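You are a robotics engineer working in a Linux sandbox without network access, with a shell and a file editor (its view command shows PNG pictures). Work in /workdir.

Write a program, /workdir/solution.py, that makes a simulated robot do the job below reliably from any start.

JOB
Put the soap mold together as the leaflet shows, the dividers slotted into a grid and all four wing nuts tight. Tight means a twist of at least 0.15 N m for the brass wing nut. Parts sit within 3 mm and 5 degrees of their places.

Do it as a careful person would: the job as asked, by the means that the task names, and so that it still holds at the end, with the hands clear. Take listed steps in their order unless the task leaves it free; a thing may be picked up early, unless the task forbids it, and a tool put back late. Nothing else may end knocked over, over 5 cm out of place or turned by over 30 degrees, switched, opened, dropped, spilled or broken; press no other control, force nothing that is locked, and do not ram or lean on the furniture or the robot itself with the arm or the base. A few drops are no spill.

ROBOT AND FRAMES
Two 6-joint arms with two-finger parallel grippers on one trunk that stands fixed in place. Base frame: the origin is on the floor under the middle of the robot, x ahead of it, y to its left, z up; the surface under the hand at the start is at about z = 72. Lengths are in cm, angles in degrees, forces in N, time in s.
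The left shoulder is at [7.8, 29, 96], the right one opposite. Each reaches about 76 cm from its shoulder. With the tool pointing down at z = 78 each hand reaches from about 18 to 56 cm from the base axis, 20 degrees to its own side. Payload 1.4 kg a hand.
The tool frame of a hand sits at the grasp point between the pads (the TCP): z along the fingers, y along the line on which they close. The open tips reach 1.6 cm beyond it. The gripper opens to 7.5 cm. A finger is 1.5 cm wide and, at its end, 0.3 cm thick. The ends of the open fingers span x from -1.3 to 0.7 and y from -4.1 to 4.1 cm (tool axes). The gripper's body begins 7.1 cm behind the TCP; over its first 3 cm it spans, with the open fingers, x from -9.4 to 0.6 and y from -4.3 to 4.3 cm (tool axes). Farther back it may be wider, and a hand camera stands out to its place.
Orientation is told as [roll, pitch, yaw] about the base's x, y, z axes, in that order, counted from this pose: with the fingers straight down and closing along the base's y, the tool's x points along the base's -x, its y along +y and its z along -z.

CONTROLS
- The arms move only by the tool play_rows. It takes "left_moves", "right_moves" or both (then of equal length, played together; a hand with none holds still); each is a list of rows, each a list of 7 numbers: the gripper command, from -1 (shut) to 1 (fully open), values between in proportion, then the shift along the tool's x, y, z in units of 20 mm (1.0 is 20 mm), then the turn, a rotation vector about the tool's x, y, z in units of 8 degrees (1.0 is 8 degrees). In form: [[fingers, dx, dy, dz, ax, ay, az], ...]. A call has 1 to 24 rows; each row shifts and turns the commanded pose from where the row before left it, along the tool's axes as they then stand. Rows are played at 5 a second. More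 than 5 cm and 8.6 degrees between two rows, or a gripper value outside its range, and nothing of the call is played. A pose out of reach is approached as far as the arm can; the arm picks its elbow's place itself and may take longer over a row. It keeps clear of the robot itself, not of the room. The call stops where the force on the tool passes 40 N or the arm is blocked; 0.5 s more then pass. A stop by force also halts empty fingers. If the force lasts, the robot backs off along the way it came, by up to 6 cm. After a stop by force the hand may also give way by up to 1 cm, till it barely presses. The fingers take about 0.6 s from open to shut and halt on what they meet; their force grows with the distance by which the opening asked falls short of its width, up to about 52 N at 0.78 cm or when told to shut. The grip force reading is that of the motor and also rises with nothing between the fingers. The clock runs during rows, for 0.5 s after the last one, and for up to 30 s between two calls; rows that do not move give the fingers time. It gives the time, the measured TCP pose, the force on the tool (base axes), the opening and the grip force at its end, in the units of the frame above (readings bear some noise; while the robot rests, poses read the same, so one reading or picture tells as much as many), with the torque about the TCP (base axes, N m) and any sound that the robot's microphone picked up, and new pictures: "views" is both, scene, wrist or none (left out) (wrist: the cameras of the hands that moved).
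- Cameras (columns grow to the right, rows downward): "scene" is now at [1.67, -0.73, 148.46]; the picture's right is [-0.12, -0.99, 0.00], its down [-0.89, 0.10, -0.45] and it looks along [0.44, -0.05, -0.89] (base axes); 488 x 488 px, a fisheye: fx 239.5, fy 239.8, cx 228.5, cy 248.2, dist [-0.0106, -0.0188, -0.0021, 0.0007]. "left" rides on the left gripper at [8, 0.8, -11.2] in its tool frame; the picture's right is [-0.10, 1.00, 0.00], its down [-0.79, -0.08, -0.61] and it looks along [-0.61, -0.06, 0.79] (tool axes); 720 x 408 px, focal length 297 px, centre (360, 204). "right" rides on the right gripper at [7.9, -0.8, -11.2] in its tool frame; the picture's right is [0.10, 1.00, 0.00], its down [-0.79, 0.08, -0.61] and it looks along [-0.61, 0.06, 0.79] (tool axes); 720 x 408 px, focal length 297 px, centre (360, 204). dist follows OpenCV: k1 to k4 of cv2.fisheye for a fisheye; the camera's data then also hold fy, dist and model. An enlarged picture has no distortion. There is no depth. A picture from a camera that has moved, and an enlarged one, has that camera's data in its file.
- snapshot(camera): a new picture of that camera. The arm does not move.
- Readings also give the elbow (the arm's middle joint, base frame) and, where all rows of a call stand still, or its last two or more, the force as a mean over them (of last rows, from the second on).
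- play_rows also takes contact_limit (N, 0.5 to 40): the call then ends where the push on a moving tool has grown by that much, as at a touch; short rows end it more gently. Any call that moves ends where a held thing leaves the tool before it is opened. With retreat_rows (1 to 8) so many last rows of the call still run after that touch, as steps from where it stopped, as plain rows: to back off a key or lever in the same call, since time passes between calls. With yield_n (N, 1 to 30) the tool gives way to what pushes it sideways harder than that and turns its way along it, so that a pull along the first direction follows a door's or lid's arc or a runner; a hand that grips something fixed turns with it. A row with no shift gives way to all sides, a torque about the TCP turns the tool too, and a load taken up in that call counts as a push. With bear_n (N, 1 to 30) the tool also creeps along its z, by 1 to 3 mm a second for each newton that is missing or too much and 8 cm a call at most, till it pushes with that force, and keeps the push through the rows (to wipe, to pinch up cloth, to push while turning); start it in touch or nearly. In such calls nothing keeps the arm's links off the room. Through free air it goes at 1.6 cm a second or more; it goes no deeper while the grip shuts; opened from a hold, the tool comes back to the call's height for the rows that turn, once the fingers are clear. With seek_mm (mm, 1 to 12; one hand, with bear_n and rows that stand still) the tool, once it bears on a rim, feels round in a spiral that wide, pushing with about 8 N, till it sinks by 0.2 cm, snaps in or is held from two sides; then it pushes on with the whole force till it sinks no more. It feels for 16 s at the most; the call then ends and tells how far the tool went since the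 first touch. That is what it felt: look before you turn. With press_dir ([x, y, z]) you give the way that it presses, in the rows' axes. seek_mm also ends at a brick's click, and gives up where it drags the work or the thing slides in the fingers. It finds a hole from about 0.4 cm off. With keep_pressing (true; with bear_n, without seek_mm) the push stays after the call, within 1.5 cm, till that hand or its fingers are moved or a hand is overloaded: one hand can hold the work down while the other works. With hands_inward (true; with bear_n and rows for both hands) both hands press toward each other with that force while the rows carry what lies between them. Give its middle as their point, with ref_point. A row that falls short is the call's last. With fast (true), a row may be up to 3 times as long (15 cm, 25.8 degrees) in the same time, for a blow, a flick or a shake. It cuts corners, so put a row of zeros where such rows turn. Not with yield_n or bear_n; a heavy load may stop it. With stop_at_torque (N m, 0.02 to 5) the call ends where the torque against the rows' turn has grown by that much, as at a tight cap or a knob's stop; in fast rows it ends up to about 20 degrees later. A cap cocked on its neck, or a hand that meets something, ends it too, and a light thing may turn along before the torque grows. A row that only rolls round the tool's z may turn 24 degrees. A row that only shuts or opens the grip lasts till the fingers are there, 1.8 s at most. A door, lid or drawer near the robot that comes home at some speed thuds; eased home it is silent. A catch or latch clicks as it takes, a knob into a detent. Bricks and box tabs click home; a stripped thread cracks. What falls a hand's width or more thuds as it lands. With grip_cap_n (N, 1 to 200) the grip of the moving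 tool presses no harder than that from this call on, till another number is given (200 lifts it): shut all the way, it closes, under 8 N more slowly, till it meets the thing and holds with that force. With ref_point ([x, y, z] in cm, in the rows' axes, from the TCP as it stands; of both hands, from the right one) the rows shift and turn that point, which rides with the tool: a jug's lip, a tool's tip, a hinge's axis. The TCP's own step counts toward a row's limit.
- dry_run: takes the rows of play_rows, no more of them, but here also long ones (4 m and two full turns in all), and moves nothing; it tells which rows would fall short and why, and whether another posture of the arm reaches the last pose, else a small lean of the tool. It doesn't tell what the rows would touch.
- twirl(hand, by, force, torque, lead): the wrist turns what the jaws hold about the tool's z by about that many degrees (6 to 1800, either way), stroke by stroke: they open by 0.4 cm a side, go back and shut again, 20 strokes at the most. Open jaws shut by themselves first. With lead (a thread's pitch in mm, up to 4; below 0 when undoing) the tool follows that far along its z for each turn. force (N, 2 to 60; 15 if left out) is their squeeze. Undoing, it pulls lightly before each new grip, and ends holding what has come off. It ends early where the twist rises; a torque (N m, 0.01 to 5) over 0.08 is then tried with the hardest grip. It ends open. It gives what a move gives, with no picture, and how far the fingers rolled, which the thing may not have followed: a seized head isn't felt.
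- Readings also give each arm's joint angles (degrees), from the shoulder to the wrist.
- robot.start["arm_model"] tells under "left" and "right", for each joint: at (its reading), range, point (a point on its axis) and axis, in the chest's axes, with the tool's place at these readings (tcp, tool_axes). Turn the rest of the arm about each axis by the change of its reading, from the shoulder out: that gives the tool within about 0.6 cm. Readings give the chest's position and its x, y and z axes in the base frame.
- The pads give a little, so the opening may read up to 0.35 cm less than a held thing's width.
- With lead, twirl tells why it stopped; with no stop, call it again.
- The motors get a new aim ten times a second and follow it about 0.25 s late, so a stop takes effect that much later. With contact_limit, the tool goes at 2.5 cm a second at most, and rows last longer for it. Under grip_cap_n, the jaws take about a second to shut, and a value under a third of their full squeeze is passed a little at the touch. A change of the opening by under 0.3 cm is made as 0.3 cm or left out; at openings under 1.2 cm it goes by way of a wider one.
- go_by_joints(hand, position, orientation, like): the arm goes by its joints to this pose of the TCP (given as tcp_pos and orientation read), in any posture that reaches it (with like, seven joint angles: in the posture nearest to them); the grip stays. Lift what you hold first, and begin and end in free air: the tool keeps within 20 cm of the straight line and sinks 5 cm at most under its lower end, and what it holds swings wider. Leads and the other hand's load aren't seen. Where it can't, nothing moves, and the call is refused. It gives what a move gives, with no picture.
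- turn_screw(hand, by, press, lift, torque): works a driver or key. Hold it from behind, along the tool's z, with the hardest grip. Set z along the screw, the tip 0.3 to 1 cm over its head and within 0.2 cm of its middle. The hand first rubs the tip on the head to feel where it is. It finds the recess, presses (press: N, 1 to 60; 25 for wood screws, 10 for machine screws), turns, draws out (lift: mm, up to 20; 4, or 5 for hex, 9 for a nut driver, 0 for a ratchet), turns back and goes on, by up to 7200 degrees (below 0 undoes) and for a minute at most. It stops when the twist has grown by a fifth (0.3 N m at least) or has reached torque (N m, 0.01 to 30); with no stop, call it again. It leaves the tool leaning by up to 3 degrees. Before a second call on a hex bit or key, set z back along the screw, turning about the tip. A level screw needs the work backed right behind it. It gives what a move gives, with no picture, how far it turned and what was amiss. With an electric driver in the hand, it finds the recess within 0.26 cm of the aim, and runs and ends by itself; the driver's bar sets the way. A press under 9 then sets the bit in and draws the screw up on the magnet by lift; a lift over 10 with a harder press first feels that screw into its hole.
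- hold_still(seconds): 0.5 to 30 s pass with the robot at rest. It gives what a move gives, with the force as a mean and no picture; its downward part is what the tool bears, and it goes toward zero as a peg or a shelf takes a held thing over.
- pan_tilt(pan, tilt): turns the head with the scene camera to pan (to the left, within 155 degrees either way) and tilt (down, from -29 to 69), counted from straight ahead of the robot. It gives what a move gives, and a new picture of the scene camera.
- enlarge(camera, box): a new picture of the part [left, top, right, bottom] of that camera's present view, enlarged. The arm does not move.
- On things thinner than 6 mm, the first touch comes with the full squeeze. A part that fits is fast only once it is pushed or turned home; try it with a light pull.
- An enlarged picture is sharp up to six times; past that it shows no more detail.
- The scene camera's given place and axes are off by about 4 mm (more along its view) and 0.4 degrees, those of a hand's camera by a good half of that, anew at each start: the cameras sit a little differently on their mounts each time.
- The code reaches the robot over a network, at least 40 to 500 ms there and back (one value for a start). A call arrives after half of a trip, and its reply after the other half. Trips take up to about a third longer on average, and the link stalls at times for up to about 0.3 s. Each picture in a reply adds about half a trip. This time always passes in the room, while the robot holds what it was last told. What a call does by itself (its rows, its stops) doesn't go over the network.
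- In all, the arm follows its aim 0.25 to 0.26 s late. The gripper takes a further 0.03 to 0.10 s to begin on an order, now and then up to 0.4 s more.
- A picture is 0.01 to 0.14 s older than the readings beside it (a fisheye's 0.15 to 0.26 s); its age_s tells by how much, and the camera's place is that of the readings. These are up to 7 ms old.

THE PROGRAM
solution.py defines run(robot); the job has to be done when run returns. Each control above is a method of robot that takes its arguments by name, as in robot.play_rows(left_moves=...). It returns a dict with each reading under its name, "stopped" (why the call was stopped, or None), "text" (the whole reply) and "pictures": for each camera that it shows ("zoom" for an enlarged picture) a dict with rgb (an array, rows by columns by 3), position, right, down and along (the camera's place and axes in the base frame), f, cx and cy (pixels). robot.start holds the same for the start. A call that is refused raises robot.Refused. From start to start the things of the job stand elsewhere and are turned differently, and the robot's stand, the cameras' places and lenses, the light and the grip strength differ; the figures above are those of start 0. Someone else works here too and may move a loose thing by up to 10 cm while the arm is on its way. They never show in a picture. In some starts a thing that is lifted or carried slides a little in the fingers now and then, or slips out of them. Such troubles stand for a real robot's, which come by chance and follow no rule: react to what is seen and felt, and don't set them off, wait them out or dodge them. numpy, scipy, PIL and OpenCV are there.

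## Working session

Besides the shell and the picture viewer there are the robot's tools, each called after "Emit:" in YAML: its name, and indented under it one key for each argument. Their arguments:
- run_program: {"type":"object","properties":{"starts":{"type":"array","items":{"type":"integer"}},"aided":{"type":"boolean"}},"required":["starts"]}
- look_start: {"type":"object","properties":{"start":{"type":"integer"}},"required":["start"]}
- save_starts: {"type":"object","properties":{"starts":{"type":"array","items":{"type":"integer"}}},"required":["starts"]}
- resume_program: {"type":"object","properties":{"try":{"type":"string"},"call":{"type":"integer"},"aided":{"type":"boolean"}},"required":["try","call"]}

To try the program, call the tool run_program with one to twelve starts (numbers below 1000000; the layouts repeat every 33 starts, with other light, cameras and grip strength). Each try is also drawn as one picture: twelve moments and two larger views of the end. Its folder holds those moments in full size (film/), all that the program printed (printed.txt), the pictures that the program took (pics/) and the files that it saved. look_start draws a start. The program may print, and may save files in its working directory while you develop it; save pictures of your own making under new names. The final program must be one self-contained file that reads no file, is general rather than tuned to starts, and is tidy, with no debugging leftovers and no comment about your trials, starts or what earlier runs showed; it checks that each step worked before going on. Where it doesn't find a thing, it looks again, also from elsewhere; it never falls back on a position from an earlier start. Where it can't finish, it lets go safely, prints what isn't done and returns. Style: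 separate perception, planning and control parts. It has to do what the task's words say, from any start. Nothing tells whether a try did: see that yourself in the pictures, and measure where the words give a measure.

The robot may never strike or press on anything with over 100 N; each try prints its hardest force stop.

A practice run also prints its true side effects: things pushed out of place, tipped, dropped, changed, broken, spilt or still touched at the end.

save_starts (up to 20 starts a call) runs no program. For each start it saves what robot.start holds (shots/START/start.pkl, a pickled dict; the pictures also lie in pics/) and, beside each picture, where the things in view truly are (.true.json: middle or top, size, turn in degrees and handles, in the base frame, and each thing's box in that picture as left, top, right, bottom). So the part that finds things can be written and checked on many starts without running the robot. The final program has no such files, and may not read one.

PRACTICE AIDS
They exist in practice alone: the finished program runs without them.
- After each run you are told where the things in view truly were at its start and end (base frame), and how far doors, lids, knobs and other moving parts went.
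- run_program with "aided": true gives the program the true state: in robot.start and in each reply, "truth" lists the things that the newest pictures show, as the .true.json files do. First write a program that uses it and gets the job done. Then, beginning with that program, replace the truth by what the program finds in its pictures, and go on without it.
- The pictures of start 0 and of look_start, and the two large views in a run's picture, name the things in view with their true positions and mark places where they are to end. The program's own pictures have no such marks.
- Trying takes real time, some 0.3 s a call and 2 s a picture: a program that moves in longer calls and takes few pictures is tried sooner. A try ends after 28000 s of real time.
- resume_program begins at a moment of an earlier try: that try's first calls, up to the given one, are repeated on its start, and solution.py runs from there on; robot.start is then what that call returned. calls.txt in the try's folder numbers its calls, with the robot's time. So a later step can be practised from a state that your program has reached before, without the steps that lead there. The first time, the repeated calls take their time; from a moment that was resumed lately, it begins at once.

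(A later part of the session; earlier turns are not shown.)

```bash
cd /workdir/dev/src; cat c_vision2.py d_arm.py
```

```text
# ======================================================================================
# Perception: finding things on the table
# ======================================================================================

def ramp(values, start, end):
    return np.clip((values - start) / (end - start), 0, 1)


def likeness(looks, material):
    """From 0 to 1, how much pixels look like a material."""
    light, red, blue = np.moveaxis(looks, -1, 0)
    warm, leafy = red - blue, -(red + blue) / 2
    if material == TABLE:
        return ramp(warm, -0.05, -0.2) * ramp(leafy, 0.2, 0.12)
    if material == GREEN:
        return ramp(leafy, 0.1, 0.2) * ramp(red, -0.02, -0.15)
    if material == DARK:
        return ramp(red, 0.0, 0.15) * ramp(light, 4.3, 4.0) * ramp(blue, -0.45, -0.3)
    if material in (WHITE, SHEET):
        return ramp(np.abs(warm - 0.1), 0.45, 0.3) * ramp(light, 4.1, 4.6) * ramp(leafy, 0.2, 0.1)
    if material == PINE:
        return ramp(warm, 0.3, 0.5) * ramp(light, 3.6, 4.2)
    return ramp(warm, 0.2, 0.5)


def rest_pose(kind, rotation):
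    """The pose of a thing turned so, on the table over the origin."""
    corners = np.vstack([solid.corners for solid in SHAPES[kind].solids]) @ rotation.T
    return frame((0, 0, TABLE_Z - corners[:, 2].min()), rotation)


def footprint(body):
    """The convex outline of a body seen from straight above."""
    return cv2.convexHull(apply(body.pose, body.shape.corners)[:, :2].astype(np.float32))[:, 0]


def overlap(a, b):
    """The area that two bodies' footprints share."""
    return cv2.intersectConvexConvex(footprint(a), footprint(b))[0]


class TableMap:
    """Views from one place, laid onto the table's plane."""

    CELL = 0.2
    ORIGIN, SIZE = np.array([8.0, -80.0]), np.array([480, 780])

    def __init__(self, views):
        self.views, self.eye = views, views[0].eye
        spots = self.ORIGIN + self.CELL * np.moveaxis(np.indices(self.SIZE), 0, -1)
        spots = np.dstack([spots, np.full(self.SIZE, TABLE_Z)])
        self.looks, best = np.zeros((*self.SIZE, 3), np.float32), np.zeros(self.SIZE)
        for view in views:
            pixels, depth = view.project(spots)
            inset = np.minimum(pixels, view.size - 1 - pixels).min(2) * (depth > 1)
            better = inset > best
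            self.looks[better], best[better] = view.sample(view.looks, pixels)[better], inset[better]
        self.unknown = best <= 0
        blue = cv2.morphologyEx((likeness(self.looks, TABLE) > 0.7).astype(np.uint8), cv2.MORPH_OPEN,
                                np.ones((9, 9), np.uint8))
        count, labels, stats, _ = cv2.connectedComponentsWithStats(blue)
        large = np.isin(labels, 1 + np.nonzero(stats[1:, 4] > 0.1 * stats[1:, 4].max(initial=0))[0])
        self.table = np.zeros(self.SIZE, np.uint8)
        if large.any():
            cv2.fillConvexPoly(self.table, cv2.convexHull(np.argwhere(large)[:, ::-1]), 1)

    def cells(self, points):
        """Where points appear in the map, as rows and columns."""
        drop = np.maximum(self.eye[2] - points[..., 2:], 1.0)
        spots = self.eye[:2] + (points[..., :2] - self.eye[:2]) * (self.eye[2] - TABLE_Z) / drop
        return (spots - self.ORIGIN) / self.CELL

    def bears(self, body):
        """Whether all of a body stands on the part of the table that is seen."""
        cells = np.clip(np.rint((footprint(body) - self.ORIGIN) / self.CELL).astype(int), 0, self.SIZE - 1)
        return bool(cv2.dilate(self.table, np.ones((9, 9), np.uint8))[tuple(cells.T)].all())

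    def covered(self, bodies):
        mask = np.zeros(self.SIZE, np.uint8)
        for body in bodies:
            for solid in body.shape.solids:
                cells = np.rint(self.cells(apply(body.pose, solid.corners))).astype(np.int32)
                cv2.fillConvexPoly(mask, cv2.convexHull(cells[:, ::-1].copy()), 1)
        return cv2.dilate(mask, np.ones((3, 3), np.uint8)) > 0

    def _probes(self, pieces, centre):
        """Cells just inside and just outside the outlines of convex pieces, counted from a centre."""
        inside, outside = [], []
        for corners in pieces:
            outline = cv2.convexHull((self.cells(corners) - self.cells(centre)).astype(np.float32))[:, 0]
            for a, b in zip(outline, np.roll(outline, 1, 0)):
                count = int(min(length(b - a) / 6 + 0.7, 14 / len(pieces) + 2))
                spots = a + (b - a) * ((np.arange(count) + 0.5) / max(count, 1))[:, None]
                normal = unit(b - a)[::-1] * (1, -1)
                normal *= np.sign(normal @ (a - outline.mean(0)))
                inside.append(spots - 1.5 * normal)
                outside.append(spots + 2.5 * normal)
        return (np.rint(np.vstack(spots)).astype(int) for spots in (inside, outside))

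    def candidates(self, pieces, material, known, yaws, count, spacing=0.4):
        """The likeliest shifts and turns, as poses, of convex pieces of one material."""
        field = likeness(self.looks, material)
        hidden = self.covered(known) | self.unknown
        middle = np.vstack(pieces).mean(0)
        spots = self.ORIGIN + spacing * np.argwhere(np.ones((self.SIZE * self.CELL / spacing).astype(int)))
        spots = spots[self.table[tuple(((spots - self.ORIGIN) / self.CELL + 0.5).astype(int).T)] > 0]
        cells = np.rint(self.cells(np.column_stack([spots, np.full(len(spots), middle[2])]))).astype(int)
        cells = np.clip(cells, 0, self.SIZE - 1)
        near = cv2.dilate(field * ~hidden, np.ones((4 * len(pieces) ** 2 - 3,) * 2, np.uint8))
        keep = near[tuple(cells.T)] > 0.6
        spots, cells = spots[keep], cells[keep]
        field[hidden] = 0.3
        found = []
        blocks = np.floor(spots / (0.15 * (self.eye[2] - TABLE_Z)))
        for block in np.unique(blocks, axis=0):
            some = (blocks == block).all(1)
            centre = np.r_[spots[some].mean(0), middle[2]]
            for yaw in yaws:
                pose = flat(*centre, yaw) @ frame(-middle)
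                inside, outside = (
                    field[tuple(np.moveaxis(np.clip(cells[some, None] + probes, 0, self.SIZE - 1), 2, 0))].mean(1)
                    for probes in self._probes([apply(pose, piece) for piece in pieces], centre))
                worth = inside - 0.8 * outside
                found += [(worth[i], *spots[some][i], yaw) for i in np.argsort(-worth)[:2]]
        picked = []
        for worth, x, y, yaw in sorted(found, reverse=True):
            if worth > 0.2 and len(picked) < count and all(np.hypot(x - a, y - b) > 2.5 for a, b, _ in picked):
                picked.append((x, y, yaw))
        return [flat(x, y, middle[2], yaw) @ frame(-middle) for x, y, yaw in picked]

    def blobs(self, material, known, least, most):
        """The middles of unexplained patches of a material, with areas between least and most."""
        mask = (likeness(self.looks, material) > 0.5) & ~self.covered(known) & ~self.unknown
        mask = cv2.morphologyEx(mask.astype(np.uint8), cv2.MORPH_CLOSE, np.ones((3, 3), np.uint8))
        mask = cv2.morphologyEx(mask, cv2.MORPH_OPEN, np.ones((2, 2), np.uint8))
        _, _, stats, middles = cv2.connectedComponentsWithStats(mask)
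        return [self.ORIGIN + self.CELL * middle[::-1] for stat, middle in zip(stats[1:], middles[1:])
                if least < stat[4] * self.CELL ** 2 < most and self.table[tuple(middle[::-1].astype(int))]]


def best_fit(views, groups, scenery, shift, degrees, gap=4.0):
    """Fits alternative groups of bodies on the table; gives them with their qualities, best first."""
    rated = [(fit(views, group, [sliding(group, shift, degrees)], scenery, gap=gap).quality(), group)
             for group in groups]
    return sorted(rated, key=lambda pair: -pair[0])


def standing_candidates(table, kind, known):
    """Walls or bars that may stand on the table, each with the quality of its fit."""
    home = rest_pose(kind, np.eye(3))
    poses = table.candidates([apply(home, SHAPES[kind].corners)], DARK if kind == "bar" else PINE, known,
                             np.arange(0, 180, 4) * DEG, 6)
    rated = best_fit(table.views, [[Body(kind, pose @ home)] for pose in poses], known, 0.4, 2.5)
    return [(quality, body) for quality, (body,) in rated if table.bears(body)]


def turned_round(body):
    return Body(body.kind, twisted(body.pose, np.r_[0, 0, 0, Z * np.pi], body.position))


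def find_base(table, known):
    sheet = SHAPES["base"].solids[1].corners + Z * TABLE_Z
    poses = table.candidates([sheet], SHEET, known, np.arange(-90, 90, 4) * DEG, 3, spacing=0.6)
    rated = best_fit(table.views, [[Body("base", pose @ frame(Z * TABLE_Z))] for pose in poses], known, 0.5, 2.5)
    return rated[0][1] if rated and rated[0][0] > LEAST_QUALITY else []


def find_leaflet(table, known):
    foot = np.array([(x, y, TABLE_Z + z) for x, z in ((0, 0), (2.5, 4.7)) for y in both(21.0)])
    poses = table.candidates([foot], SHEET, known, np.arange(-45, 45, 3) * DEG, 4, spacing=0.6)
    rated = best_fit(table.views, [[Body("leaflet", pose @ frame(Z * TABLE_Z))] for pose in poses], known, 1.0, 2)
    return rated[0][1] if rated and rated[0][0] > LEAST_QUALITY else []


def find_rack(table, kind, known):
    """A full rack, followed by its dividers."""
    colour, material, count = ("green", GREEN, 4) if kind == "green rack" else ("white", WHITE, 2)
    homes = [frame((0, (i - (count - 1) / 2) * RACK_PITCH, TABLE_Z + RACK_FLOOR + DIVIDER_HEIGHT / 2))
             for i in range(count)]
    upper = SHAPES[colour + " divider"].corners.clip((-99, -99, -0.5), 99)
    poses = table.candidates([apply(home, upper) for home in homes], material, known,
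                             np.arange(-90, 90, 4) * DEG, 3)
    groups = [[Body(kind, pose @ frame(Z * TABLE_Z))]
              + [Body(colour + " divider", pose @ home) for home in homes] for pose in poses]
    rated = best_fit(table.views, groups, known, 0.4, 2.5)
    return rated[0][1] if rated and rated[0][0] > LEAST_QUALITY else []


NUT_LYING, NUT_NOSED = turn(X * 90 * DEG), turn(X * 121 * DEG)      # on its side, and tipped onto its wings


def lies(body):
    """Whether a body is a nut that does not stand on its foot."""
    return body.kind == "nut" and body.pose[2, 2] < 0.5


def level_pose(body):
    """A body's pose; for a nut on its side, with its wings rolled level."""
    if not lies(body) or body.pose[2, 2] < -0.3:
        return body.pose
    return frame(body.position, turn(Z * np.arctan2(body.pose[0, 2], -body.pose[1, 2])) @ NUT_LYING)


def resting_freedoms(group, shift, degrees):
    """How things on the table may be off; a nut on its side may also have rolled."""
    first = group[0]
    freedoms = [sliding(group, shift, degrees)]
    if lies(first) and first.pose[2, 2] > -0.3:
        freedoms.append(Freedom(group, first.position, spread_of(0, (0, 0, 12), first.pose[:3, :3])))
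    return freedoms


def identify_nut(views, spot, scenery, shift):
    """The nut that fits best with its middle near a spot, lying or standing, and the fit's quality."""
    rated = []
    for rest, span in ((NUT_LYING, 360), (NUT_NOSED, 360), (np.eye(3), 180)):
        for yaw in np.arange(0, span, 36) * DEG:
            pose = rest_pose("nut", turn(Z * yaw) @ rest)
            nut = Body("nut", shifted(pose, np.r_[spot - 0.85 * pose[:2, 2], 0]))
            rated.append((fit(views, [nut], resting_freedoms([nut], shift, 14), scenery, gap=2.0).quality(), nut))
    return max(rated, key=lambda pair: pair[0])


def brass_near(views, point, scenery):
    """The middle of the unexplained brass that a hand's views show round a point on the table."""
    spot = point[:2]
    for view, radius in ((views[0], 4.0), (views[0], 2.4)):
        grid = np.array(list(itertools.product(np.arange(-radius, radius, 0.15), repeat=2)))
        spots = spot + grid[np.linalg.norm(grid, axis=1) < radius]
        pixels = view.project(np.column_stack([spots, np.full(len(spots), TABLE_Z + 0.75)]))[0]
        weights = likeness(view.sample(view.looks, pixels[:, None])[:, 0], BRASS) * view.inside(pixels) \
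            * (view.cast(pixels, scenery + view.blockers)[1] < 0)
        if weights.sum() > 15:
            spot = weights @ spots / weights.sum()
    return spot


def nut_candidates(table, known):
    spots = table.blobs(BRASS, known, 0.8, 9)
    return [identify_nut(table.views, spot + (table.eye[:2] - spot) * 0.75 / (table.eye[2] - TABLE_Z), known, 0.25)
            for spot in spots]


def find_parts(table, kind, known, count, bias=lambda body: 0):
    """Up to count loose parts of a kind, among what the known things leave unexplained."""
    rated = nut_candidates(table, known) if kind == "nut" else standing_candidates(table, kind, known)
    found = []
    for quality, body in sorted(rated, key=lambda pair: -pair[0] - bias(pair[1])):
        if min(quality, quality + bias(body)) > LEAST_QUALITY and len(found) < count \
                and all(overlap(body, other) < 2 for other in known + found):
            found.append(body)
    if kind.endswith("wall"):
        for wall in found:
            face_grooves(table.views, wall, known + found)
    return found


def find_moved(views, group, scenery):
    """Searches the ground round a group of bodies for where it has gone; tells whether it was found."""
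    before, pivot = [body.pose for body in group], group[0].position
    targets = [body for body in group if body.kind not in ROUGH_KINDS] or group
    rated = []
    for x, y, yaw in itertools.product(np.arange(-10, 11, 4.0), np.arange(-10, 11, 4.0), np.array([0, -18, 18]) * DEG):
        if np.hypot(x, y) < 12:
            set_poses(group, [twisted(pose, np.r_[x, y, 0, Z * yaw], pivot) for pose in before])
            match = fit(views, targets, [sliding(group, 1.3, 6)], scenery, searches=2, gap=14.0)
            rated.append((match.quality() * min(match.expected() / 30, 1), [body.pose for body in group]))
    quality, poses = max(rated, key=lambda pair: pair[0])
    set_poses(group, poses if quality > 0.35 else before)
    return quality > 0.35


def face_grooves(views, wall, scenery):
    """Turns a wall round if its grooves show on the other side."""
    others = [b for b in scenery if b is not wall]
    wall.pose = best_fit(views, [[wall], [turned_round(wall)]], others, 0.05, 0.3, gap=2.0)[0][1][0].pose


LEAST_QUALITY = 0.25
ROUGH_KINDS = ("leaflet", "white rack", "green rack")     # their models are too rough to measure by


def rigid_groups(things):
    """Each rack with the dividers in it, and every other thing alone."""
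    racks = [body for body in things if body.kind.endswith("rack")]
    groups = [[rack] + [b for b in things if b.kind.endswith("divider") and overlap(rack, b) > 2]
              for rack in racks]
    return groups + [[body] for body in things if not any(body in group for group in groups)]


KIT = {"base": 1, "leaflet": 1, "green rack": 1, "white rack": 1, "long wall": 2, "short wall": 2, "bar": 2, "nut": 4}


def lacking(things):
    """How many things of each kind are still to be found."""
    return collections.Counter(KIT) - collections.Counter(body.kind for body in things)


def survey(views, known=()):
    """The things of the kit, other than those known, that views from one place show on the table."""
    table, things = TableMap(views), list(known)
    for kind, count in lacking(known).items():
        if kind == "base":
            things += find_base(table, things)
        elif kind == "leaflet":
            things += find_leaflet(table, things)
        elif kind.endswith("rack"):
            things += find_rack(table, kind, things)
        else:
            things += find_parts(table, kind, things, count)
    return things[len(known):]


def qualities(views, things):
    """For each thing that the views should show well enough to tell, how well they bear it out."""
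    targets = [body for body in things if body.kind not in ROUGH_KINDS]
    match = fit(views, targets, [Freedom([view], view.eye, spread_of(0.02, 0.02)) for view in views], things,
                searches=0, gap=4.0)
    return {body: match.quality(body) for body in targets if match.expected(body) > (8 if body.kind == "nut" else 25)}


# ======================================================================================
# The arm's kinematics
# ======================================================================================

HANDS = {"left": 1, "right": -1}
SHOULDER = np.array([6.0, 30.0, 96.0])
SHOULDER_LINK, UPPER_ARM, FOREARM = X * 2.0, Z * 26.4, np.array([24.5, 0, 6.0])
WRIST_LINK, HAND_LINK = Z * -7.4, np.array([-4.4, 0, -16.63])
LINKS = (SHOULDER_LINK, UPPER_ARM, FOREARM, WRIST_LINK, 0 * Z, HAND_LINK)
JOINT_AXES = (Z, Y, Y, Y, X, Z)
JOINT_LOW = np.array([-140, -88, -88, -178, -88, -118]) * DEG
JOINT_HIGH = np.array([140, 118, 85, -2, 88, 118]) * DEG
STIFFNESS = np.array([8000, 8000, 8000, 2500, 1000, 1000])      # of the joints, in N cm per radian
TRUNK = (17.2, 45.0, 87.0)                                      # the hands must stay beyond one of these
WRIST_BAR = (14.5, 45.0, 86.0)                                  # a box that the wrists must keep away from
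HAND_OUTLINE = np.array([(x, y * side, z) for side in both(1) for x, y, z in [
    (0, 4.1, 1.6), (0.2, 6.0, -3.5), (-9.9, 5.4, -4.7), (-8.8, 4.8, -10.3), (9.1, 1.3, -11.0), (9.6, 1.5, -13.0)]])


def joints_from_reading(degrees, side):
    """Joint angles as used here: the same senses for both arms, all zero with the tool down."""
    a = np.array(degrees, float)
    return np.array([-side * a[0], a[1], a[3] - 90, a[4] - 90, side * (a[5] - 90), side * a[6]]) * DEG


def joints_as_reading(joints, side):
    q = joints / DEG
    return [-side * q[0], q[1], 0.0, q[2] + 90, q[3] + 90, side * q[4] + 90, side * q[5]]


class Chain:
    """An arm at some joint angles: each joint's place and axis, and the tool's pose."""

    def __init__(self, joints, side):
        place, rotation = SHOULDER * (1, side, 1), np.eye(3)
        self.places, self.axes = np.zeros((6, 3)), np.zeros((6, 3))
        for i, (angle, axis, link) in enumerate(zip(joints, JOINT_AXES, LINKS)):
            self.places[i], self.axes[i] = place, rotation @ axis
            rotation = rotation @ turn(axis * angle)
            place = place + rotation @ link
        self.tool = frame(place, rotation @ TOOL_DOWN)

    def give(self, direction):
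        """How far the tool gives way along a direction, in cm for each newton."""
        return float(((direction @ self.rates()[:3]) ** 2 / STIFFNESS).sum())

    def bend(self, force):
        """By how much the joints are to be led beyond where they stand, for the tool to push with a force."""
        return force @ self.rates()[:3] / STIFFNESS

    def rates(self, point=None):
        """The twist at a point (the TCP if none is given) for each joint's turn, as columns."""
        point = self.tool[:3, 3] if point is None else point
        return np.hstack([np.cross(self.axes, point - self.places), self.axes]).T


def solve_joints(tools, side):
    """The elbow-up joint angles for one tool pose or many; NaN where the arm is too short."""
    rotation = tools[..., :3, :3] @ TOOL_DOWN
    wrist = tools[..., :3, 3] - rotation @ HAND_LINK - SHOULDER * (1, side, 1)
    heading = np.arctan2(wrist[..., 1], wrist[..., 0])
    c, s = np.cos(heading)[..., None], np.sin(heading)[..., None]
    ahead = c * rotation[..., 0, :] + s * rotation[..., 1, :]
    aside = c * rotation[..., 1, :] - s * rotation[..., 0, :]
    pitch = np.arctan2(ahead[..., 2], rotation[..., 2, 2])
    out = np.hypot(wrist[..., 0], wrist[..., 1]) - WRIST_LINK[2] * np.sin(pitch) - SHOULDER_LINK[0]
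    up = wrist[..., 2] - WRIST_LINK[2] * np.cos(pitch)
    upper, fore, span = UPPER_ARM[2], length(FOREARM), np.hypot(out, up)
    with np.errstate(invalid="ignore"):
        shoulder = np.arctan2(out, up) - np.arccos((upper ** 2 + span ** 2 - fore ** 2) / (2 * upper * span))
        elbow = np.arccos((span ** 2 - upper ** 2 - fore ** 2) / (2 * upper * fore)) \
            - np.arctan2(FOREARM[0], FOREARM[2])
    return np.stack([heading, shoulder, elbow, pitch - shoulder - elbow,
                     -np.arcsin(np.clip(aside[..., 2], -1, 1)), np.arctan2(aside[..., 0], aside[..., 1])], -1)


def read_tools(joints, side):
    """The tool's poses as the robot reads them, for many sets of joint angles."""
    poses = np.tile(frame(SHOULDER * (1, side, 1)), (len(joints), 1, 1))
    for angles, axis, link in zip(joints.T, JOINT_AXES, LINKS):
        poses[:, :3, :3] = poses[:, :3, :3] @ Rotation.from_rotvec(np.outer(angles, axis)).as_matrix()
        poses[:, :3, 3] += poses[:, :3, :3] @ link
    return poses @ frame(rotation=TOOL_DOWN)


def body_margin(joints, side):
    """How far the hand stays from where the robot keeps it off its trunk and off its own shoulder."""
    tools = read_tools(joints, side)
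    x, y, z = np.moveaxis(carried(tools, HAND_OUTLINE), 2, 0)
    trunk = np.max([x - TRUNK[0], np.abs(y) - TRUNK[1], z - TRUNK[2]], 0)
    shoulder = np.hypot(x - SHOULDER[0], y - side * SHOULDER[1]) - 7.5
    roll = carried(tools, np.array([HAND_LINK * (1, 0, 1)]))[:, 0]
    heading, pitch = joints[:, 0], joints[:, 1:4].sum(1)
    up = np.column_stack([np.cos(heading) * np.sin(pitch), np.sin(heading) * np.sin(pitch), np.cos(pitch)])
    wrist = [np.linalg.norm(np.clip(np.abs(place) - WRIST_BAR, 0, None), axis=1) - radius
             for place, radius in ((roll, 6.0), (roll - WRIST_LINK[2] * up, 7.0))]
    return np.min([trunk.min(1), shoulder.min(1), *wrist], 0)


def joint_margin(joints):
    """How far the joints are from their nearest limit; negative if out of reach."""
    margins = np.minimum(joints - JOINT_LOW, JOINT_HIGH - joints)
    margins[..., 2] = np.minimum(margins[..., 2], joints[..., 2] + 62 * DEG)
    return np.nan_to_num(margins, nan=-1.0).min(-1)


def read_joints(reply, hand):
    """The joint angles that agree best with all of a reply's rounded readings."""
    side = HANDS[hand]
    coarse = joints_from_reading(reply[hand + "_joint angles"], side)
    chain = Chain(coarse, side)
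    tool = frame(reply[hand + "_tcp_pos"], tool_rotation(reply[hand + "_orientation"]))
    weights = np.r_[[1 / 0.012] * 3, [1 / (0.1 * DEG)] * 3]
    rates = np.vstack([chain.rates() * weights[:, None], np.eye(6) / (0.1 * DEG),
                       chain.rates(chain.places[2])[:3] * (np.arange(6) < 2) / 0.012])
    misses = np.r_[twist_between(chain.tool, tool) * weights, np.zeros(6),
                   (reply[hand + "_elbow"] - chain.places[2]) / 0.012]
    return coarse + np.linalg.lstsq(rates, misses, rcond=None)[0]


class ArmModel:
    """Where the tool truly is at given joint angles.

    The errors are the joints' offsets, a twist of the shoulder and a twist of the hand.
    """

    SPREAD = np.r_[np.array([1, 1.2, 1.5, 3, 3, 4]) * DEG, [1.5] * 3, [0.8 * DEG] * 3, [0.4] * 3, [0.4 * DEG] * 3]
    NOISE = np.r_[[0.08] * 3, [0.2 * DEG] * 3]

    def __init__(self, side, errors=np.zeros(18)):
        self.side, self.offsets = side, errors[:6]
        self.shoulder = twisted(np.eye(4), errors[6:12], SHOULDER * (1, side, 1))
        self.hand = twisted(np.eye(4), errors[12:], np.zeros(3))

    def tool(self, joints):
        return self.shoulder @ Chain(joints + self.offsets, self.side).tool @ self.hand

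    def joints_for(self, tools):
        return solve_joints(inverse(self.shoulder) @ tools @ inverse(self.hand), self.side) - self.offsets

    @classmethod
    def learnt(cls, side, sightings):
        """The model that fits pairs of joint angles and true tool poses."""
        def misses(sigmas):
            model = cls(side, sigmas * cls.SPREAD)
            raw = np.concatenate([twist_between(model.tool(q), tool) / cls.NOISE for q, tool in sightings])
            return np.r_[3 * np.sign(raw) * np.sqrt(2 * np.hypot(1, raw / 3) - 2), sigmas]
        return cls(side, least_squares(misses, np.zeros(18), diff_step=1e-4).x * cls.SPREAD)
```

```bash
cd /workdir/dev/src; sed -n 1,300p e_plan.py
```

```text
# ======================================================================================
# Planning: room for the gripper, grasps, ways through the air and the order of moves
# ======================================================================================

FULL_OPENING = 7.5
GRIP_POINT = np.array([-0.25, 0.0, 0.6])                    # the middle of a pad, in tool axes
PAD = np.array([(0.7, 0, 1.55), (-0.52, 0, 1.55), (-2.52, 0, -1.14), (0.7, 0, -1.14)])

Handling = collections.namedtuple("Handling", "thickness depth places lever level")

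# How each part is held: its thickness, how deep the fingertips go, the places along it, the distance from its
# middle up to which it is steady enough to be fitted, and the height over its seat at which it meets the mold.
HANDLING = {
    "long wall": Handling(2.2, 2.6, (0, 2, 4, 6.5, 9), 4.5, 7.25),
    "short wall": Handling(1.4, 2.6, (0, 1.5, 3, 4.5, 6.2), 3.5, 5.0),
    "white divider": Handling(0.4, 2.0, (0, 4.2, 8.5), 5.0, 5.0),
    "green divider": Handling(0.4, 2.0, (0, 0.5, 4.7), 5.5, 4.4),
    "bar": Handling(2.0, 0.92, (0, 2, 4, 6.5, 8.5), 4.5, 2.25),
    "nut": Handling(HUB, 0.0, (0,), 1.0, 1.05),
}
PINCH = 0.45                   # how deep the fingertips go on the hub of a nut that lies
NUT_TOPPLE = 33 * DEG          # a nut that is set down leaning this much falls onto its foot


def seats_of(kind):
    """For each seat of a kind of part, the poses in the base's axes that fill it."""
    floor = PLATE[2]
    either = lambda x, y, z, yaw: [flat(x, y, z, yaw), flat(x, y, z, yaw + np.pi)]
    if kind == "long wall":
        return [[flat(s * (STUD_X - HOLE_SIDE), 0, floor + WALL_HEIGHT / 2, -s * np.pi / 2)] for s in both(1)]
    if kind == "short wall":
        return [[flat(0, s * STUD_Y, floor + WALL_HEIGHT / 2, (1 - s) * np.pi / 2)] for s in both(1)]
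    if kind == "white divider":
        return [either(x, 0, floor + DIVIDER_HEIGHT / 2, np.pi / 2) for x in WHITE_PLACES]
    if kind == "green divider":
        return [either(0, y, floor + DIVIDER_HEIGHT / 2, 0) for y in GREEN_PLACES]
    if kind == "bar":
        return [either(0, y, floor + WALL_HEIGHT + BAR_HEIGHT / 2, 0) for y in both(STUD_Y)]
    return [[flat(x, y, NUT_SEAT)] for x, y in itertools.product(both(STUD_X), both(STUD_Y))]


# ---- room ----

def hand_points():
    """Points on gripper, camera and wrist: place, side of the finger, room wanted from things and from the table."""
    rows = []
    heights, backs, thicks = np.array(FINGER_SECTIONS)[::-1].T
    for z, side in itertools.product(np.linspace(1.55, -6.3, 10), both(1)):
        back, thick, up = np.interp(z, heights, backs), np.interp(z, heights, thicks), 1.55 - z
        rows += [(x, side * y, z, side, 0.15 + 0.06 * up, 0.07 * up - 0.1)
                 for x in np.linspace(back, 0.7, int((0.7 - back) / 1.2) + 2) for y in (0, thick)]
    rows += [(x, y, -7.1, 0, 0.7, 0.6) for x in np.linspace(-9.4, 0.7, 8) for y in np.linspace(-4.3, 4.3, 6)]
    rows += [(x, y, -10.1, 0, 0.9, 0.6) for x in np.linspace(-9.4, 0.7, 5) for y in both(4.3)]
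    rows += [(x, y, z, 0, 0.7, 0.5) for x in (6.3, 8, 9.6) for y in (-2.2, 0, 2.2) for z in (-13.5, -11.7, -9.9)]
    rows += [(x, 0, -11.5, 0, 1.5, 0.6) for x in (2, 4)]
    rows += [(-4.4 + 3.3 * np.cos(a), 3.3 * np.sin(a), z, 0, 1.7, 0.6)
             for a in np.arange(6) * np.pi / 3 for z in (-13, -17, -21, -25)]
    rows = np.array(rows)
    return rows[:, :3], rows[:, 3], rows[:, 4], rows[:, 5]


def box_points(shape, spacing):
    """Points spread over the faces of a shape's bounds."""
    ticks = [np.linspace(a, b, int((b - a) / spacing) + 2) for a, b in zip(shape.low, shape.high)]
    points = np.array(list(itertools.product(*ticks)))
    return points[(np.isclose(points, shape.low) | np.isclose(points, shape.high)).any(1)]


def moved(poses, shift):
    poses = np.array(poses, float)
    poses[..., :3, 3] += shift
    return poses


class Terrain:
    """The heights of the things on the table, grown sideways by several margins."""

    CELL = 0.25
    ORIGIN, SIZE = np.array([5.0, -80.0]), np.array([400, 640])
    MARGINS = np.array([0.0, 0.25, 0.5, 1.0, 1.75, 3.0], np.float32)
    HAND, SIDES, WANTED, OVER_TABLE = hand_points()

    def __init__(self, bodies):
        heights = np.zeros(self.SIZE, np.float32)
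        for body in bodies:
            for solid in body.shape.solids:
                self._raise(heights, body.pose, solid)
        disks = [cv2.getStructuringElement(cv2.MORPH_ELLIPSE, (2 * int(m / self.CELL) + 1,) * 2)
                 for m in self.MARGINS]
        self.grown = np.stack([cv2.dilate(heights, disk) for disk in disks], -1).reshape(-1, len(disks))

    def _raise(self, heights, pose, solid):
        corners = apply(pose, solid.corners)
        mask = np.zeros(self.SIZE, np.uint8)
        outline = np.rint((corners[:, :2] - self.ORIGIN) / self.CELL).astype(np.int32)
        cv2.fillConvexPoly(mask, cv2.convexHull(outline[:, ::-1].copy()), 1)
        low = outline.min(0).clip(0)
        cells = np.argwhere(mask[low[0]:outline[:, 0].max() + 1, low[1]:outline[:, 1].max() + 1]) + low
        planes = solid.planes @ inverse(pose)
        planes = planes[planes[:, 2] > 0.2]
        tops = -((self.ORIGIN + self.CELL * cells) @ planes[:, :2].T + planes[:, 3]) / planes[:, 2]
        tops = np.minimum(tops.min(1), corners[:, 2].max())
        heights[tuple(cells.T)] = np.maximum(heights[tuple(cells.T)], tops)

    def clearance(self, points):
        """About how far points are from the nearest thing, up to the widest margin."""
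        cells = np.clip(((points[..., :2] - self.ORIGIN) / self.CELL + 0.5).astype(np.intp), 0, self.SIZE - 1)
        above = points[..., 2:].astype(np.float32) - self.grown[cells[..., 0] * self.SIZE[1] + cells[..., 1]]
        return np.minimum(above, self.MARGINS).max(-1)

    def room(self, tools, opening):
        """The room to spare round the hand at many tool poses; negative where it would hit something."""
        local = self.HAND + np.outer(self.SIDES * opening / 2, Y)
        rooms = []
        for first in range(0, len(tools), 500):
            points = carried(tools[first:first + 500], local)
            free = points[..., 2] > TABLE_Z + self.OVER_TABLE
            rooms.append(np.where(free, self.clearance(points) - self.WANTED, -1.0).min(1))
        return np.concatenate(rooms) if rooms else np.zeros(0)


def shortage(have, plenty):
    """A cost that is nil where there is plenty, one where there is just enough and infinite below that."""
    return np.where(have >= 0, np.clip(1 - have / plenty, 0, 1) ** 2, np.inf)


def reach_cost(arm, tools, rises=(0,), leeway=0.0):
    """How awkward it is for an arm to hold tool poses and to go straight up from them."""
    joints = np.array([arm.model.joints_for(moved(tools, Z * rise)) for rise in rises])
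    cost = shortage(joint_margin(joints).min(0) - (2 - 5 * leeway) * DEG, 14 * DEG)
    near = np.isfinite(cost) & (tools[..., 0, 3] < 46)
    if near.any():
        cost[near] += shortage(np.min([body_margin(level[near], arm.side) for level in joints], 0) - 0.5 + leeway, 2.0)
    return cost


def stretch_cost(arm, tools):
    """An arm that is nearly straight makes its small moves less surely."""
    elbow = np.nan_to_num(arm.model.joints_for(tools)[..., 2])
    return np.clip((-elbow - 15 * DEG) / (33 * DEG), 0, 2) ** 2


def pose_cost(arm, terrain, tools, opening, rises, leeway=0.0):
    """The reach's cost together with that of too little room; a leeway gives up some of the margins."""
    cost = reach_cost(arm, tools, rises, leeway)
    possible = np.isfinite(cost)
    cost[possible] += shortage(terrain.room(tools[possible], opening) + leeway, 1.0)
    return cost


# ---- grasps: tool poses in a part's axes ----

def panel_grasps(kind):
    """Grasps on the faces of a part that stands on edge."""
    handling, grasps = HANDLING[kind], []
    places = sorted({side * place for place in handling.places for side in both(1)})
    tilts = sorted({side * tilt for tilt in (0, 10, 20, 30, 38, 45, 52) for side in both(1)})
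    for place, tilt, flip in itertools.product(places, np.array(tilts) * DEG, both(1)):
        axes = tool_axes((np.sin(tilt), 0, -np.cos(tilt)), flip * Y)
        height = SHAPES[kind].high[2] - handling.depth - (PAD @ axes.T)[:, 2].min()
        grasps.append(frame((place - (axes @ GRIP_POINT)[0], 0, height), axes))
    return np.array(grasps)


def pad_point(axes, up, rise):
    """The middle of a pad at some rise over its lowest corner, from the TCP, for tool axes and an up direction."""
    pad = PAD @ axes.T
    over = pad @ up - (pad @ up).min() - rise
    return np.mean([a + (b - a) * u / (u - v) for a, b, u, v in zip(pad, np.roll(pad, 1, 0), over, np.roll(over, 1))
                    if u * v < 0], 0)


def nut_grasps():
    """Grasps across the hub of a nut that stands, and on the hub's ends for one that lies with its y axis up."""
    grasps = []
    for tilt, flip in itertools.product(np.array([0, 15, -15, 30, -30]) * DEG, both(1)):
        axes = tool_axes((np.sin(tilt), 0, -np.cos(tilt)), flip * Y)
        grasps.append(frame(Z * 0.6 - pad_point(axes, Z, 0.3), axes))
    for tilt, flip in itertools.product(np.array([0, 15, -15, 28, -28, 38, -38, 47, -47]) * DEG, both(1)):
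        axes = tool_axes((np.sin(tilt), -np.cos(tilt), 0), flip * Z)
        depth = PINCH + 0.25 * abs(tilt)
        grasps.append(frame((0, HUB / 2 - depth / 3, HUB_HEIGHT / 2) - pad_point(axes, Y, depth * 2 / 3), axes))
    return np.array(grasps)


def pinches(kind, grasp):
    """Whether a grasp holds a nut by the ends of its hub."""
    return kind == "nut" and abs(grasp[2, 1]) > 0.7


def grip_width(kind, grasp):
    return HUB_HEIGHT if pinches(kind, grasp) else HANDLING[kind].thickness


GRASPS = {kind: nut_grasps() if kind == "nut" else panel_grasps(kind) for kind in HANDLING}
HUB_GRASP = GRASPS["nut"][0]


def grasp_cost(kind, grasps, fitting):
    """How unsteady grasps are, for carrying a part or for fitting it."""
    tilt = np.arccos(np.clip(-grasps[..., 2, 2], -1, 1))
    if kind == "nut":
        slant = np.arcsin(np.abs(grasps[..., 0, 2]))
        return np.where((tilt < 9 * DEG) | (not fitting), 0.6 * (slant / (45 * DEG)) ** 2, np.inf)
    lever = np.abs(carried(grasps, GRIP_POINT[None])[..., 0, 0]) / HANDLING[kind].lever
    if fitting:
        return np.where((lever < 1.1) & (tilt < 40 * DEG), 0.6 * lever ** 2 + 0.6 * (tilt / (35 * DEG)) ** 2, np.inf)
    return 0.15 * lever ** 2 + 0.3 * (tilt / (45 * DEG)) ** 2


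def resting_tools(kind, rests, grasps):
    """The tool poses for setting a part down at each rest with each grasp."""
    tools = rests[:, None] @ grasps
    if kind == "nut":
        leans = NUT_TOPPLE * (np.abs(grasps[:, 2, 1]) > 0.7)
        topple = np.array([frame(Z * HUB / 2 * np.sin(lean), turn(unit(np.cross(Z, grasp[:3, 2])) * lean))
                           for lean, grasp in zip(leans, grasps)])
        standing = rests[:, 2, 2] > 0.9
        tools[standing] = rests[standing, None] @ topple @ grasps
    return tools


def jaws_round(body, tool):
    """Where a body reaches from and to across the jaws, within what the fingers sweep on their way in."""
    if body.kind == "nut":
        points = np.vstack([solid.corners for solid in body.shape.solids])
    else:
        points = box_points(body.shape, 0.35)
    x, y, z = apply(inverse(tool) @ body.pose, points).T
    swept = (z < 1.9) & (x < 1.1) & (x > np.interp(z, *np.array(FINGER_SECTIONS)[::-1].T[:2]) - 0.4)
    if body.kind == "nut":
        swept[:] = True
    if not swept.any() or z[swept].min() < -5.5:
        return -np.inf, np.inf
    return y[swept].min(), y[swept].max()


class Pick:
    """One way to take a body. A skewed pick comes in askew, so that the jaws turn the body as they shut."""

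    BACK = 3.5

    def __init__(self, arm, body, grasp, skew):
        self.arm, self.body, self.grasp, self.skew, self.opening = arm, body, grasp, skew, None

    @property
    def skewed(self):
        return length(self.skew) > 12 * DEG

    @property
    def tool(self):
        tool = level_pose(self.body) @ self.grasp
        tool = twisted(tool, np.r_[0, 0, 0, self.skew], apply(tool, GRIP_POINT))
        if self.skew.any():
            span = np.clip(jaws_round(self.body, tool), -9, 9)
            tool = tool @ frame(Y * span.mean())
        return tool

    def before(self, tool):
        """The pose from which the hand comes in."""
        return shifted(tool, self.BACK * unit(Z * 0.5 - tool[:3, 2]))

    def cost(self, terrain):
        """The cost of too little room, with the opening that keeps it lowest."""
        tool = self.tool
        width = np.ptp(jaws_round(self.body, tool)) if self.skew.any() else grip_width(self.body.kind, self.grasp)
        way = np.array([blend(tool, self.before(tool), share) for share in (0, 0.3, 0.6, 1)])
        options = [(float(shortage(terrain.room(way, width + 2 * play).min(), 1.0)) + (1.0 - play), width + 2 * play)
                   for play in (1.0, 0.7, 0.45) if width + 2 * play <= FULL_OPENING]
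        cost, self.opening = min(options, default=(np.inf, None))
        if self.skewed and np.isfinite(cost):
            turning = [twisted(self.body.pose, np.r_[0, 0, 0, self.skew * share], apply(tool, GRIP_POINT))
                       for share in (0.3, 0.6, 1)]
            swept = carried(np.array(turning), box_points(self.body.shape, 0.8))
            cost += 4 * np.clip(0.5 - terrain.clearance(swept).min(), 0, 1)
        return cost + float(reach_cost(self.arm, way).max())


def skews_for(body):
    """Turns by which a pick may be askew, with their costs."""
    yaws = (0, 15, 30, 45, 60, 75, 90) if body.kind == "nut" else (0, 10, 20, 30, 40, 48)
    rolls = {"short wall": (0, 10, 20, 30, 40, 48), "long wall": (0, 10), "bar": (0, 10)}.get(body.kind, (0,))
    if body.kind.endswith("divider"):
        yaws = (0,)
    signed = lambda values: sorted({side * value for value in values for side in both(1)})
    pairs = [(yaw, roll) for yaw in signed(yaws) for roll in signed(rolls)
             if roll == 0 or np.hypot(yaw, roll) < 55]
    skews = np.array([turn_of(turn(Z * yaw * DEG) @ turn(body.pose[:3, 0] * roll * DEG)) for yaw, roll in pairs])
    return skews, np.array([3.0 * any(pair) + (pair[0] / 30) ** 2 + (pair[1] / 25) ** 2 for pair in pairs])


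class Route:
    """The cheapest moves that bring a body to one of its goals, if need be by setting it down and taking it anew."""

    SET_DOWN = 1.5
    SPARE = 1.4          # how much wider than the part the fingers are when they let go
    AREA = ((24, 60), (-46, 46))

    def __init__(self, arms, body, goals, terrain, later=None, keep_free=()):
        """The goals are poses for each arm. If the terrain will change, later is how it will be."""
```

```bash
cd /workdir/dev/src; sed -n 301,600p e_plan.py
```

```text
        self.arms, self.body, self.kind, self.goals = arms, body, body.kind, goals
        self.terrain, self.later, self.keep_free = terrain, later or terrain, keep_free
        self.grasps = GRASPS[self.kind]
        self.opening = HANDLING[self.kind].thickness + self.SPARE
        self.finish = np.array([self._fitting(arm, self.grasps).min(0, initial=np.inf) for arm in arms])
        self.rests = None

    def _fitting(self, arm, grasps, leeway=0.0):
        """For each goal and grasp, the cost of fitting the part."""
        cost = np.tile(grasp_cost(self.kind, grasps, True), (len(self.goals[arm]), 1))
        steady = np.isfinite(cost)
        tools = (np.array(self.goals[arm]).reshape(-1, 1, 4, 4) @ grasps)[steady]
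        level = HANDLING[self.kind].level
        cost[steady] += pose_cost(arm, self.later, tools, self.opening - 0.4, (0, level + 1), leeway) \
            + stretch_cost(arm, moved(tools, Z * level))
        if self.kind == "nut":
            cost[steady] += np.where(arm.model.joints_for(tools)[:, 5] > 0, 0, np.inf)
        return cost

    def _free_rests(self):
        """Poses on the table at which the body has room all round."""
        ways = [np.eye(3), NUT_LYING] if self.kind == "nut" else [np.eye(3)]
        homes = np.array([rest_pose(self.kind, turn(Z * yaw * DEG) @ way) for way in ways for yaw in range(0, 360, 20)])
        spots = np.array([(x, y, 0) for x in np.arange(*self.AREA[0], 3.0) for y in np.arange(*self.AREA[1], 3.0)])
        rests = moved(np.broadcast_to(homes, (len(spots), *homes.shape)), spots[:, None])
        points = carried(rests, box_points(self.body.shape, 3.0))
        points[..., 2] = TABLE_Z
        room = np.min([terrain.clearance(points) for terrain in (self.terrain, self.later)], 0).min(-1)
        free = (room > 1.5) & (points[..., 0].min(-1) > 18) & (np.abs(points[..., 1] + 4).max(-1) < 55)
        for outline in self.keep_free:
            free &= ~within(outline, points).any(-1)
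        usable = np.nonzero(free.any(1))[0]
        chosen, apart = [], np.full(len(usable), 8.0)
        worth = np.minimum(room[usable], 3).mean(1) / 3 * free[usable].mean(1) ** 0.3
        while len(chosen) < min(len(usable), 45):
            chosen.append(usable[np.argmax(apart * worth)])
            apart = np.minimum(apart, np.linalg.norm(spots[usable] - spots[chosen[-1]], axis=1))
        rests, room = rests[chosen][free[chosen]], room[chosen][free[chosen]]
        return rests, shortage(room - 1.5, 1.5) * 0.5 + 1.5 * (rests[:, 2, 2] < 0.5)

    def _setting_down(self, arm, grasps, terrain):
        tools = resting_tools(self.kind, self.rests, grasps)
        toppling = np.outer(self.rests[:, 2, 2] > 0.9, [pinches(self.kind, grasp) for grasp in grasps])
        cost = np.zeros(toppling.shape)
        for some, opening in ((toppling, HUB_HEIGHT + 0.3), (~toppling, self.opening)):
            cost[some] = pose_cost(arm, terrain, tools[some], opening, (0, 3))
        return cost + self.cramped[:, None] + self.SET_DOWN

    def _explore(self):
        """Works out what it costs to finish from each rest, and with each grasp in hand."""
        if self.rests is not None:
            return
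        self.rests, self.cramped = self._free_rests()
        self.resting, self.holding = np.full(len(self.rests), np.inf), np.full_like(self.finish, np.inf)
        if self.kind.endswith("divider") or not len(self.rests):
            self.rests, self.cramped, self.resting = self.rests[:0], self.cramped[:0], self.resting[:0]
            return
        taking = np.array([pose_cost(arm, self.later, self.rests[:, None] @ self.grasps, self.opening + 0.6, (0, 3))
                           for arm in self.arms])
        leaving = taking + self.cramped[:, None] + self.SET_DOWN
        if self.kind == "nut" or self.later is not self.terrain:
            leaving = np.array([self._setting_down(arm, self.grasps, self.terrain) for arm in self.arms])
        taking += grasp_cost(self.kind, self.grasps, False)
        for _ in range(3):
            self.resting = (taking + np.minimum(self.finish, self.holding)[:, None]).min((0, 2))
            self.holding = (leaving + self.resting[:, None]).min(1)

    def _best_pick(self, onward, skews, skew_costs):
        """The cheapest pick, given the cost of going on with each arm and grasp."""
        tools = level_pose(self.body) @ self.grasps
        pivots = carried(tools, GRIP_POINT[None])[:, 0]
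        turns = Rotation.from_rotvec(skews).as_matrix()[:, None]
        askew = np.tile(tools, (len(skews), 1, 1, 1))
        askew[..., :3, :3] = turns @ tools[:, :3, :3]
        askew[..., :3, 3] = pivots + (turns @ (tools[:, :3, 3] - pivots)[..., None])[..., 0]
        base = onward[:, None] + skew_costs[:, None] + grasp_cost(self.kind, self.grasps, False)
        for arm, grasp in self.body.setbacks:
            base[self.arms.index(arm), :, np.abs(self.grasps - grasp).max((1, 2)) < 0.1] += 0.5
        guess = base + np.array([reach_cost(arm, askew, (0, 2)) for arm in self.arms])
        best, least = None, np.inf
        for index in np.argsort(guess, axis=None)[:1500]:
            a, s, g = np.unravel_index(index, guess.shape)
            if not guess[a, s, g] < least:
                break
            pick = Pick(self.arms[a], self.body, self.grasps[g], skews[s])
            cost = base[a, s, g] + pick.cost(self.terrain)
            if cost < least:
                best, least = pick, cost
        return least, best

    def pick(self, clearing=False):
        """The cost of the whole route and its first pick; clearing says that the body is only to be put aside."""
        straight = np.zeros((1, 3)), np.zeros(1)
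        cost, pick = (np.inf, None) if clearing else self._best_pick(self.finish, *straight)
        if cost > self.SET_DOWN:
            self._explore()
            cost, pick = self._best_pick(self.holding if clearing else np.minimum(self.finish, self.holding), *straight)
        if cost > 3 * self.SET_DOWN + 2:
            onward = self.holding + self.SET_DOWN * (self.kind == "nut")
            cost, pick = min((cost, pick), self._best_pick(onward, *skews_for(self.body)), key=lambda pair: pair[0])
        return cost, pick

    def place(self, arm, grasp, clearing=False):
        """Where to take the held body: its pose there, and whether that is a goal."""
        fitting = self._fitting(arm, grasp[None], 0.35)[:, 0] + (np.inf if clearing else 0)
        least = fitting.min(initial=np.inf)
        if least > self.SET_DOWN:
            self._explore()
            cost = self._setting_down(arm, grasp[None], self.terrain)[:, 0] + self.resting
            cost += 0.004 * np.linalg.norm(self.rests[:, :3, 3] - self.body.position, axis=1)
            if cost.min(initial=np.inf) < least:
                return self.rests[cost.argmin()], False
        if not np.isfinite(least):
            raise Trouble(f"no place to take the {self.kind} to")
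        return self.goals[arm][fitting.argmin()], True


def within(outline, points):
    """Which points lie inside a convex outline, seen from above."""
    planes = ConvexHull(outline).equations
    return (points[..., :2] @ planes[:, :2].T + planes[:, 2] < 0).all(-1)


def grown(outline, margin):
    ring = margin * np.array([(np.cos(a), np.sin(a)) for a in np.arange(8) * np.pi / 4])
    return cv2.convexHull((outline[:, None] + ring).reshape(-1, 2).astype(np.float32))[:, 0]


# ---- the screwing stroke ----

STROKE = 100 * DEG          # a stroke takes the last joint from this angle to its opposite


def upright_tool(arm, position, wrist):
    """The tool pointing straight down at a position, with the last joint at an angle."""
    tool = frame(position, TOOL_DOWN)
    for _ in range(6):
        joints = arm.model.joints_for(tool)
        if np.isnan(joints).any():
            joints = arm.model.joints_for(blend(tool, frame(SHOULDER * (1, arm.side, 1), tool[:3, :3]), 0.3))
        tool = frame(position, turn(Z * np.nan_to_num(wrap(wrist - joints[5]))) @ tool[:3, :3])
    return tool


def stroke_cost(arm, position):
    wrists = np.linspace(STROKE, -STROKE, 5)
    return float(reach_cost(arm, np.array([upright_tool(arm, position, w) for w in wrists]), (0, 3)).max())


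def goals_for(arms, kind, seats):
    """For each arm, the poses at which it may bring a part to one of some seats."""
    if kind != "nut":
        return {arm: [pose for seat in seats for pose in seat] for arm in arms}
    goals = {arm: [] for arm in arms}
    for arm, seat in itertools.product(arms, seats):
        position = seat[0][:3, 3]
        if stroke_cost(arm, position + Z * 2) < 0.5:
            yaw = yaw_of(upright_tool(arm, position + Z * 2, STROKE))
            goals[arm] += [flat(*position, yaw), flat(*position, yaw + np.pi)]
    return goals


# ---- drawing the base within reach ----

def base_place_cost(arms, pose):
    """How awkward it is to reach all seats with the base at a pose."""
    cost = sum(min(stroke_cost(arm, apply(pose, seat[0][:3, 3] + 2 * Z)) for arm in arms) for seat in seats_of("nut"))
    for kind in HANDLING.keys() - {"nut"}:
        steady = GRASPS[kind][grasp_cost(kind, GRASPS[kind], True) < 0.3]
        for seat in seats_of(kind):
            tools = (pose @ np.array(seat))[:, None] @ steady
            costs = [np.min(reach_cost(arm, tools, (0, HANDLING[kind].level + 1))
                            + grasp_cost(kind, steady, True)) for arm in arms]
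            cost += min(costs) + 0.3 * min(max(costs), 1)
    return cost


def corridor(base, goal):
    """The ground that the base sweeps on its way to a goal."""
    return cv2.convexHull(np.vstack([footprint(base), footprint(Body("base", goal))]))[:, 0]


def in_the_way(things, base, goal):
    """The things that the base would push on its way, or that would lie too near it to be taken."""
    def blocks(body):
        near = {"nut": 3.5, "bar": 2.0}.get(body.kind, 0.7)
        zones = grown(corridor(base, goal), 0.6), grown(footprint(Body("base", goal)), near)
        return any(cv2.intersectConvexConvex(zone, footprint(body))[0] > 0.05 for zone in zones)
    return [body for body in things if body is not base and blocks(body)]


def stud_grasp(arm, terrain, base, goal):
    """The cost of drawing the base to a goal by the near stud on an arm's side, and the grasp in the base's axes."""
    options = []
    for tilt, yaw in itertools.product(np.arange(0, 46, 7.5) * DEG, np.array([0, -15, 15, -30]) * DEG * arm.side):
        axes = turn(Z * yaw) @ turn(Y * -tilt) @ TOOL_DOWN
        grasp = frame(np.array([-STUD_X, arm.side * STUD_Y, STUD_TOP - 3.0]) - axes @ GRIP_POINT, axes)
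        tools = np.array([blend(base.pose, goal, share) @ grasp for share in np.linspace(0, 1, 6)])
        options.append((pose_cost(arm, terrain, tools, 2.6, (0, 3)).max() + 0.5 * (tilt + abs(yaw)), grasp))
    return min(options, key=lambda option: option[0])


def base_goal(arms, things, base):
    """Where to draw the base, so that all seats can be reached and little has to be put aside first."""
    terrain = Terrain([body for body in things if body is not base])
    options = []
    for x, y in itertools.product(np.arange(32, 43, 2.0), base.position[1] + np.arange(-9, 10, 1.5)):
        goal = flat(x, y, TABLE_Z)
        kinds = [body.kind for body in in_the_way(things, base, goal)]
        burden = sum({"nut": 0.1, "bar": 1.0, "short wall": 1.0, "long wall": 1.2}.get(kind, 20) for kind in kinds)
        options.append((burden + 0.03 * length(goal[:3, 3] - base.position), x, y))
    best, least = None, np.inf
    for burden, x, y in sorted(options):
        goal = flat(x, y, TABLE_Z)
        if burden < least:
            burden += base_place_cost(arms, goal)
        if burden < least:
            burden += 0.5 * sum(stud_grasp(arm, terrain, base, goal)[0] for arm in arms)
        if burden < least:
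            best, least = goal, burden
    if best is None:
        raise Trouble("there is no way to draw the base within reach")
    return best


# ---- ways through the air ----

def joint_line(start, end, step=2.0 * DEG):
    return np.linspace(start, end, int(np.abs(end - start).max() / step) + 2)


def way_through_air(arm, terrain, goal):
    """Legs of joint angles that lead an arm, with its load, up, across and down to other joint angles."""
    load = apply(arm.hold, box_points(arm.load.shape, 1.2)) if arm.load else np.zeros((0, 3))
    opening = max(arm.width, arm.opening)

    def room(path):
        tools = np.array([arm.model.tool(joints) for joints in path])
        points = carried(tools, load)
        under = np.minimum(terrain.clearance(points), points[..., 2] - TABLE_Z).min(1, initial=3) - 0.2
        return np.min([terrain.room(tools, opening), under, tools[:, 2, 3] - TABLE_Z - 1.6,
                       3 * body_margin(np.array(path), arm.side)], 0)

    def raised(joints, height, back):
        """The way from some joint angles up to a height, drawing in toward the shoulder as far as is needed."""
        tool = arm.model.tool(joints)
        inward = unit((SHOULDER * (1, arm.side, 1) - tool[:3, 3]) * (1, 1, 0))
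        up = max(height - tool[2, 3], 0)
        for pull in back + np.array([0, 2, 4, 7, 11]):
            path = arm.model.joints_for(np.array([shifted(tool, (Z * up + inward * pull) * share)
                                                  for share in np.linspace(0, 1, int(up + pull) + 2)]))
            if joint_margin(path).min() > min(joint_margin(joints), 2 * DEG) - 1 * DEG:
                return path
        return np.array([joints, joints])

    options = []
    for height, back in ((0, 0), (81, 0), (85, 0), (88, 0), (91, 0), (95, 0), (100, 0), (88, 6), (94, 8), (102, 10)):
        up, down = raised(arm.joints, height, back), raised(goal, height, back)[::-1]
        legs = up, joint_line(up[-1], down[0]), down
        first, across, last = (room(leg) for leg in legs)
        spare = min(first.min() - min(first[0], 0.3), last.min() - min(last[-1], 0.3), across.min() - 1.0)
        if spare > -0.15:
            return legs
        options.append((spare, legs))
    spare, legs = max(options, key=lambda option: option[0])
    if spare < -1.0:
        raise Trouble(f"the {arm.hand} arm finds no free way")
    return legs
```

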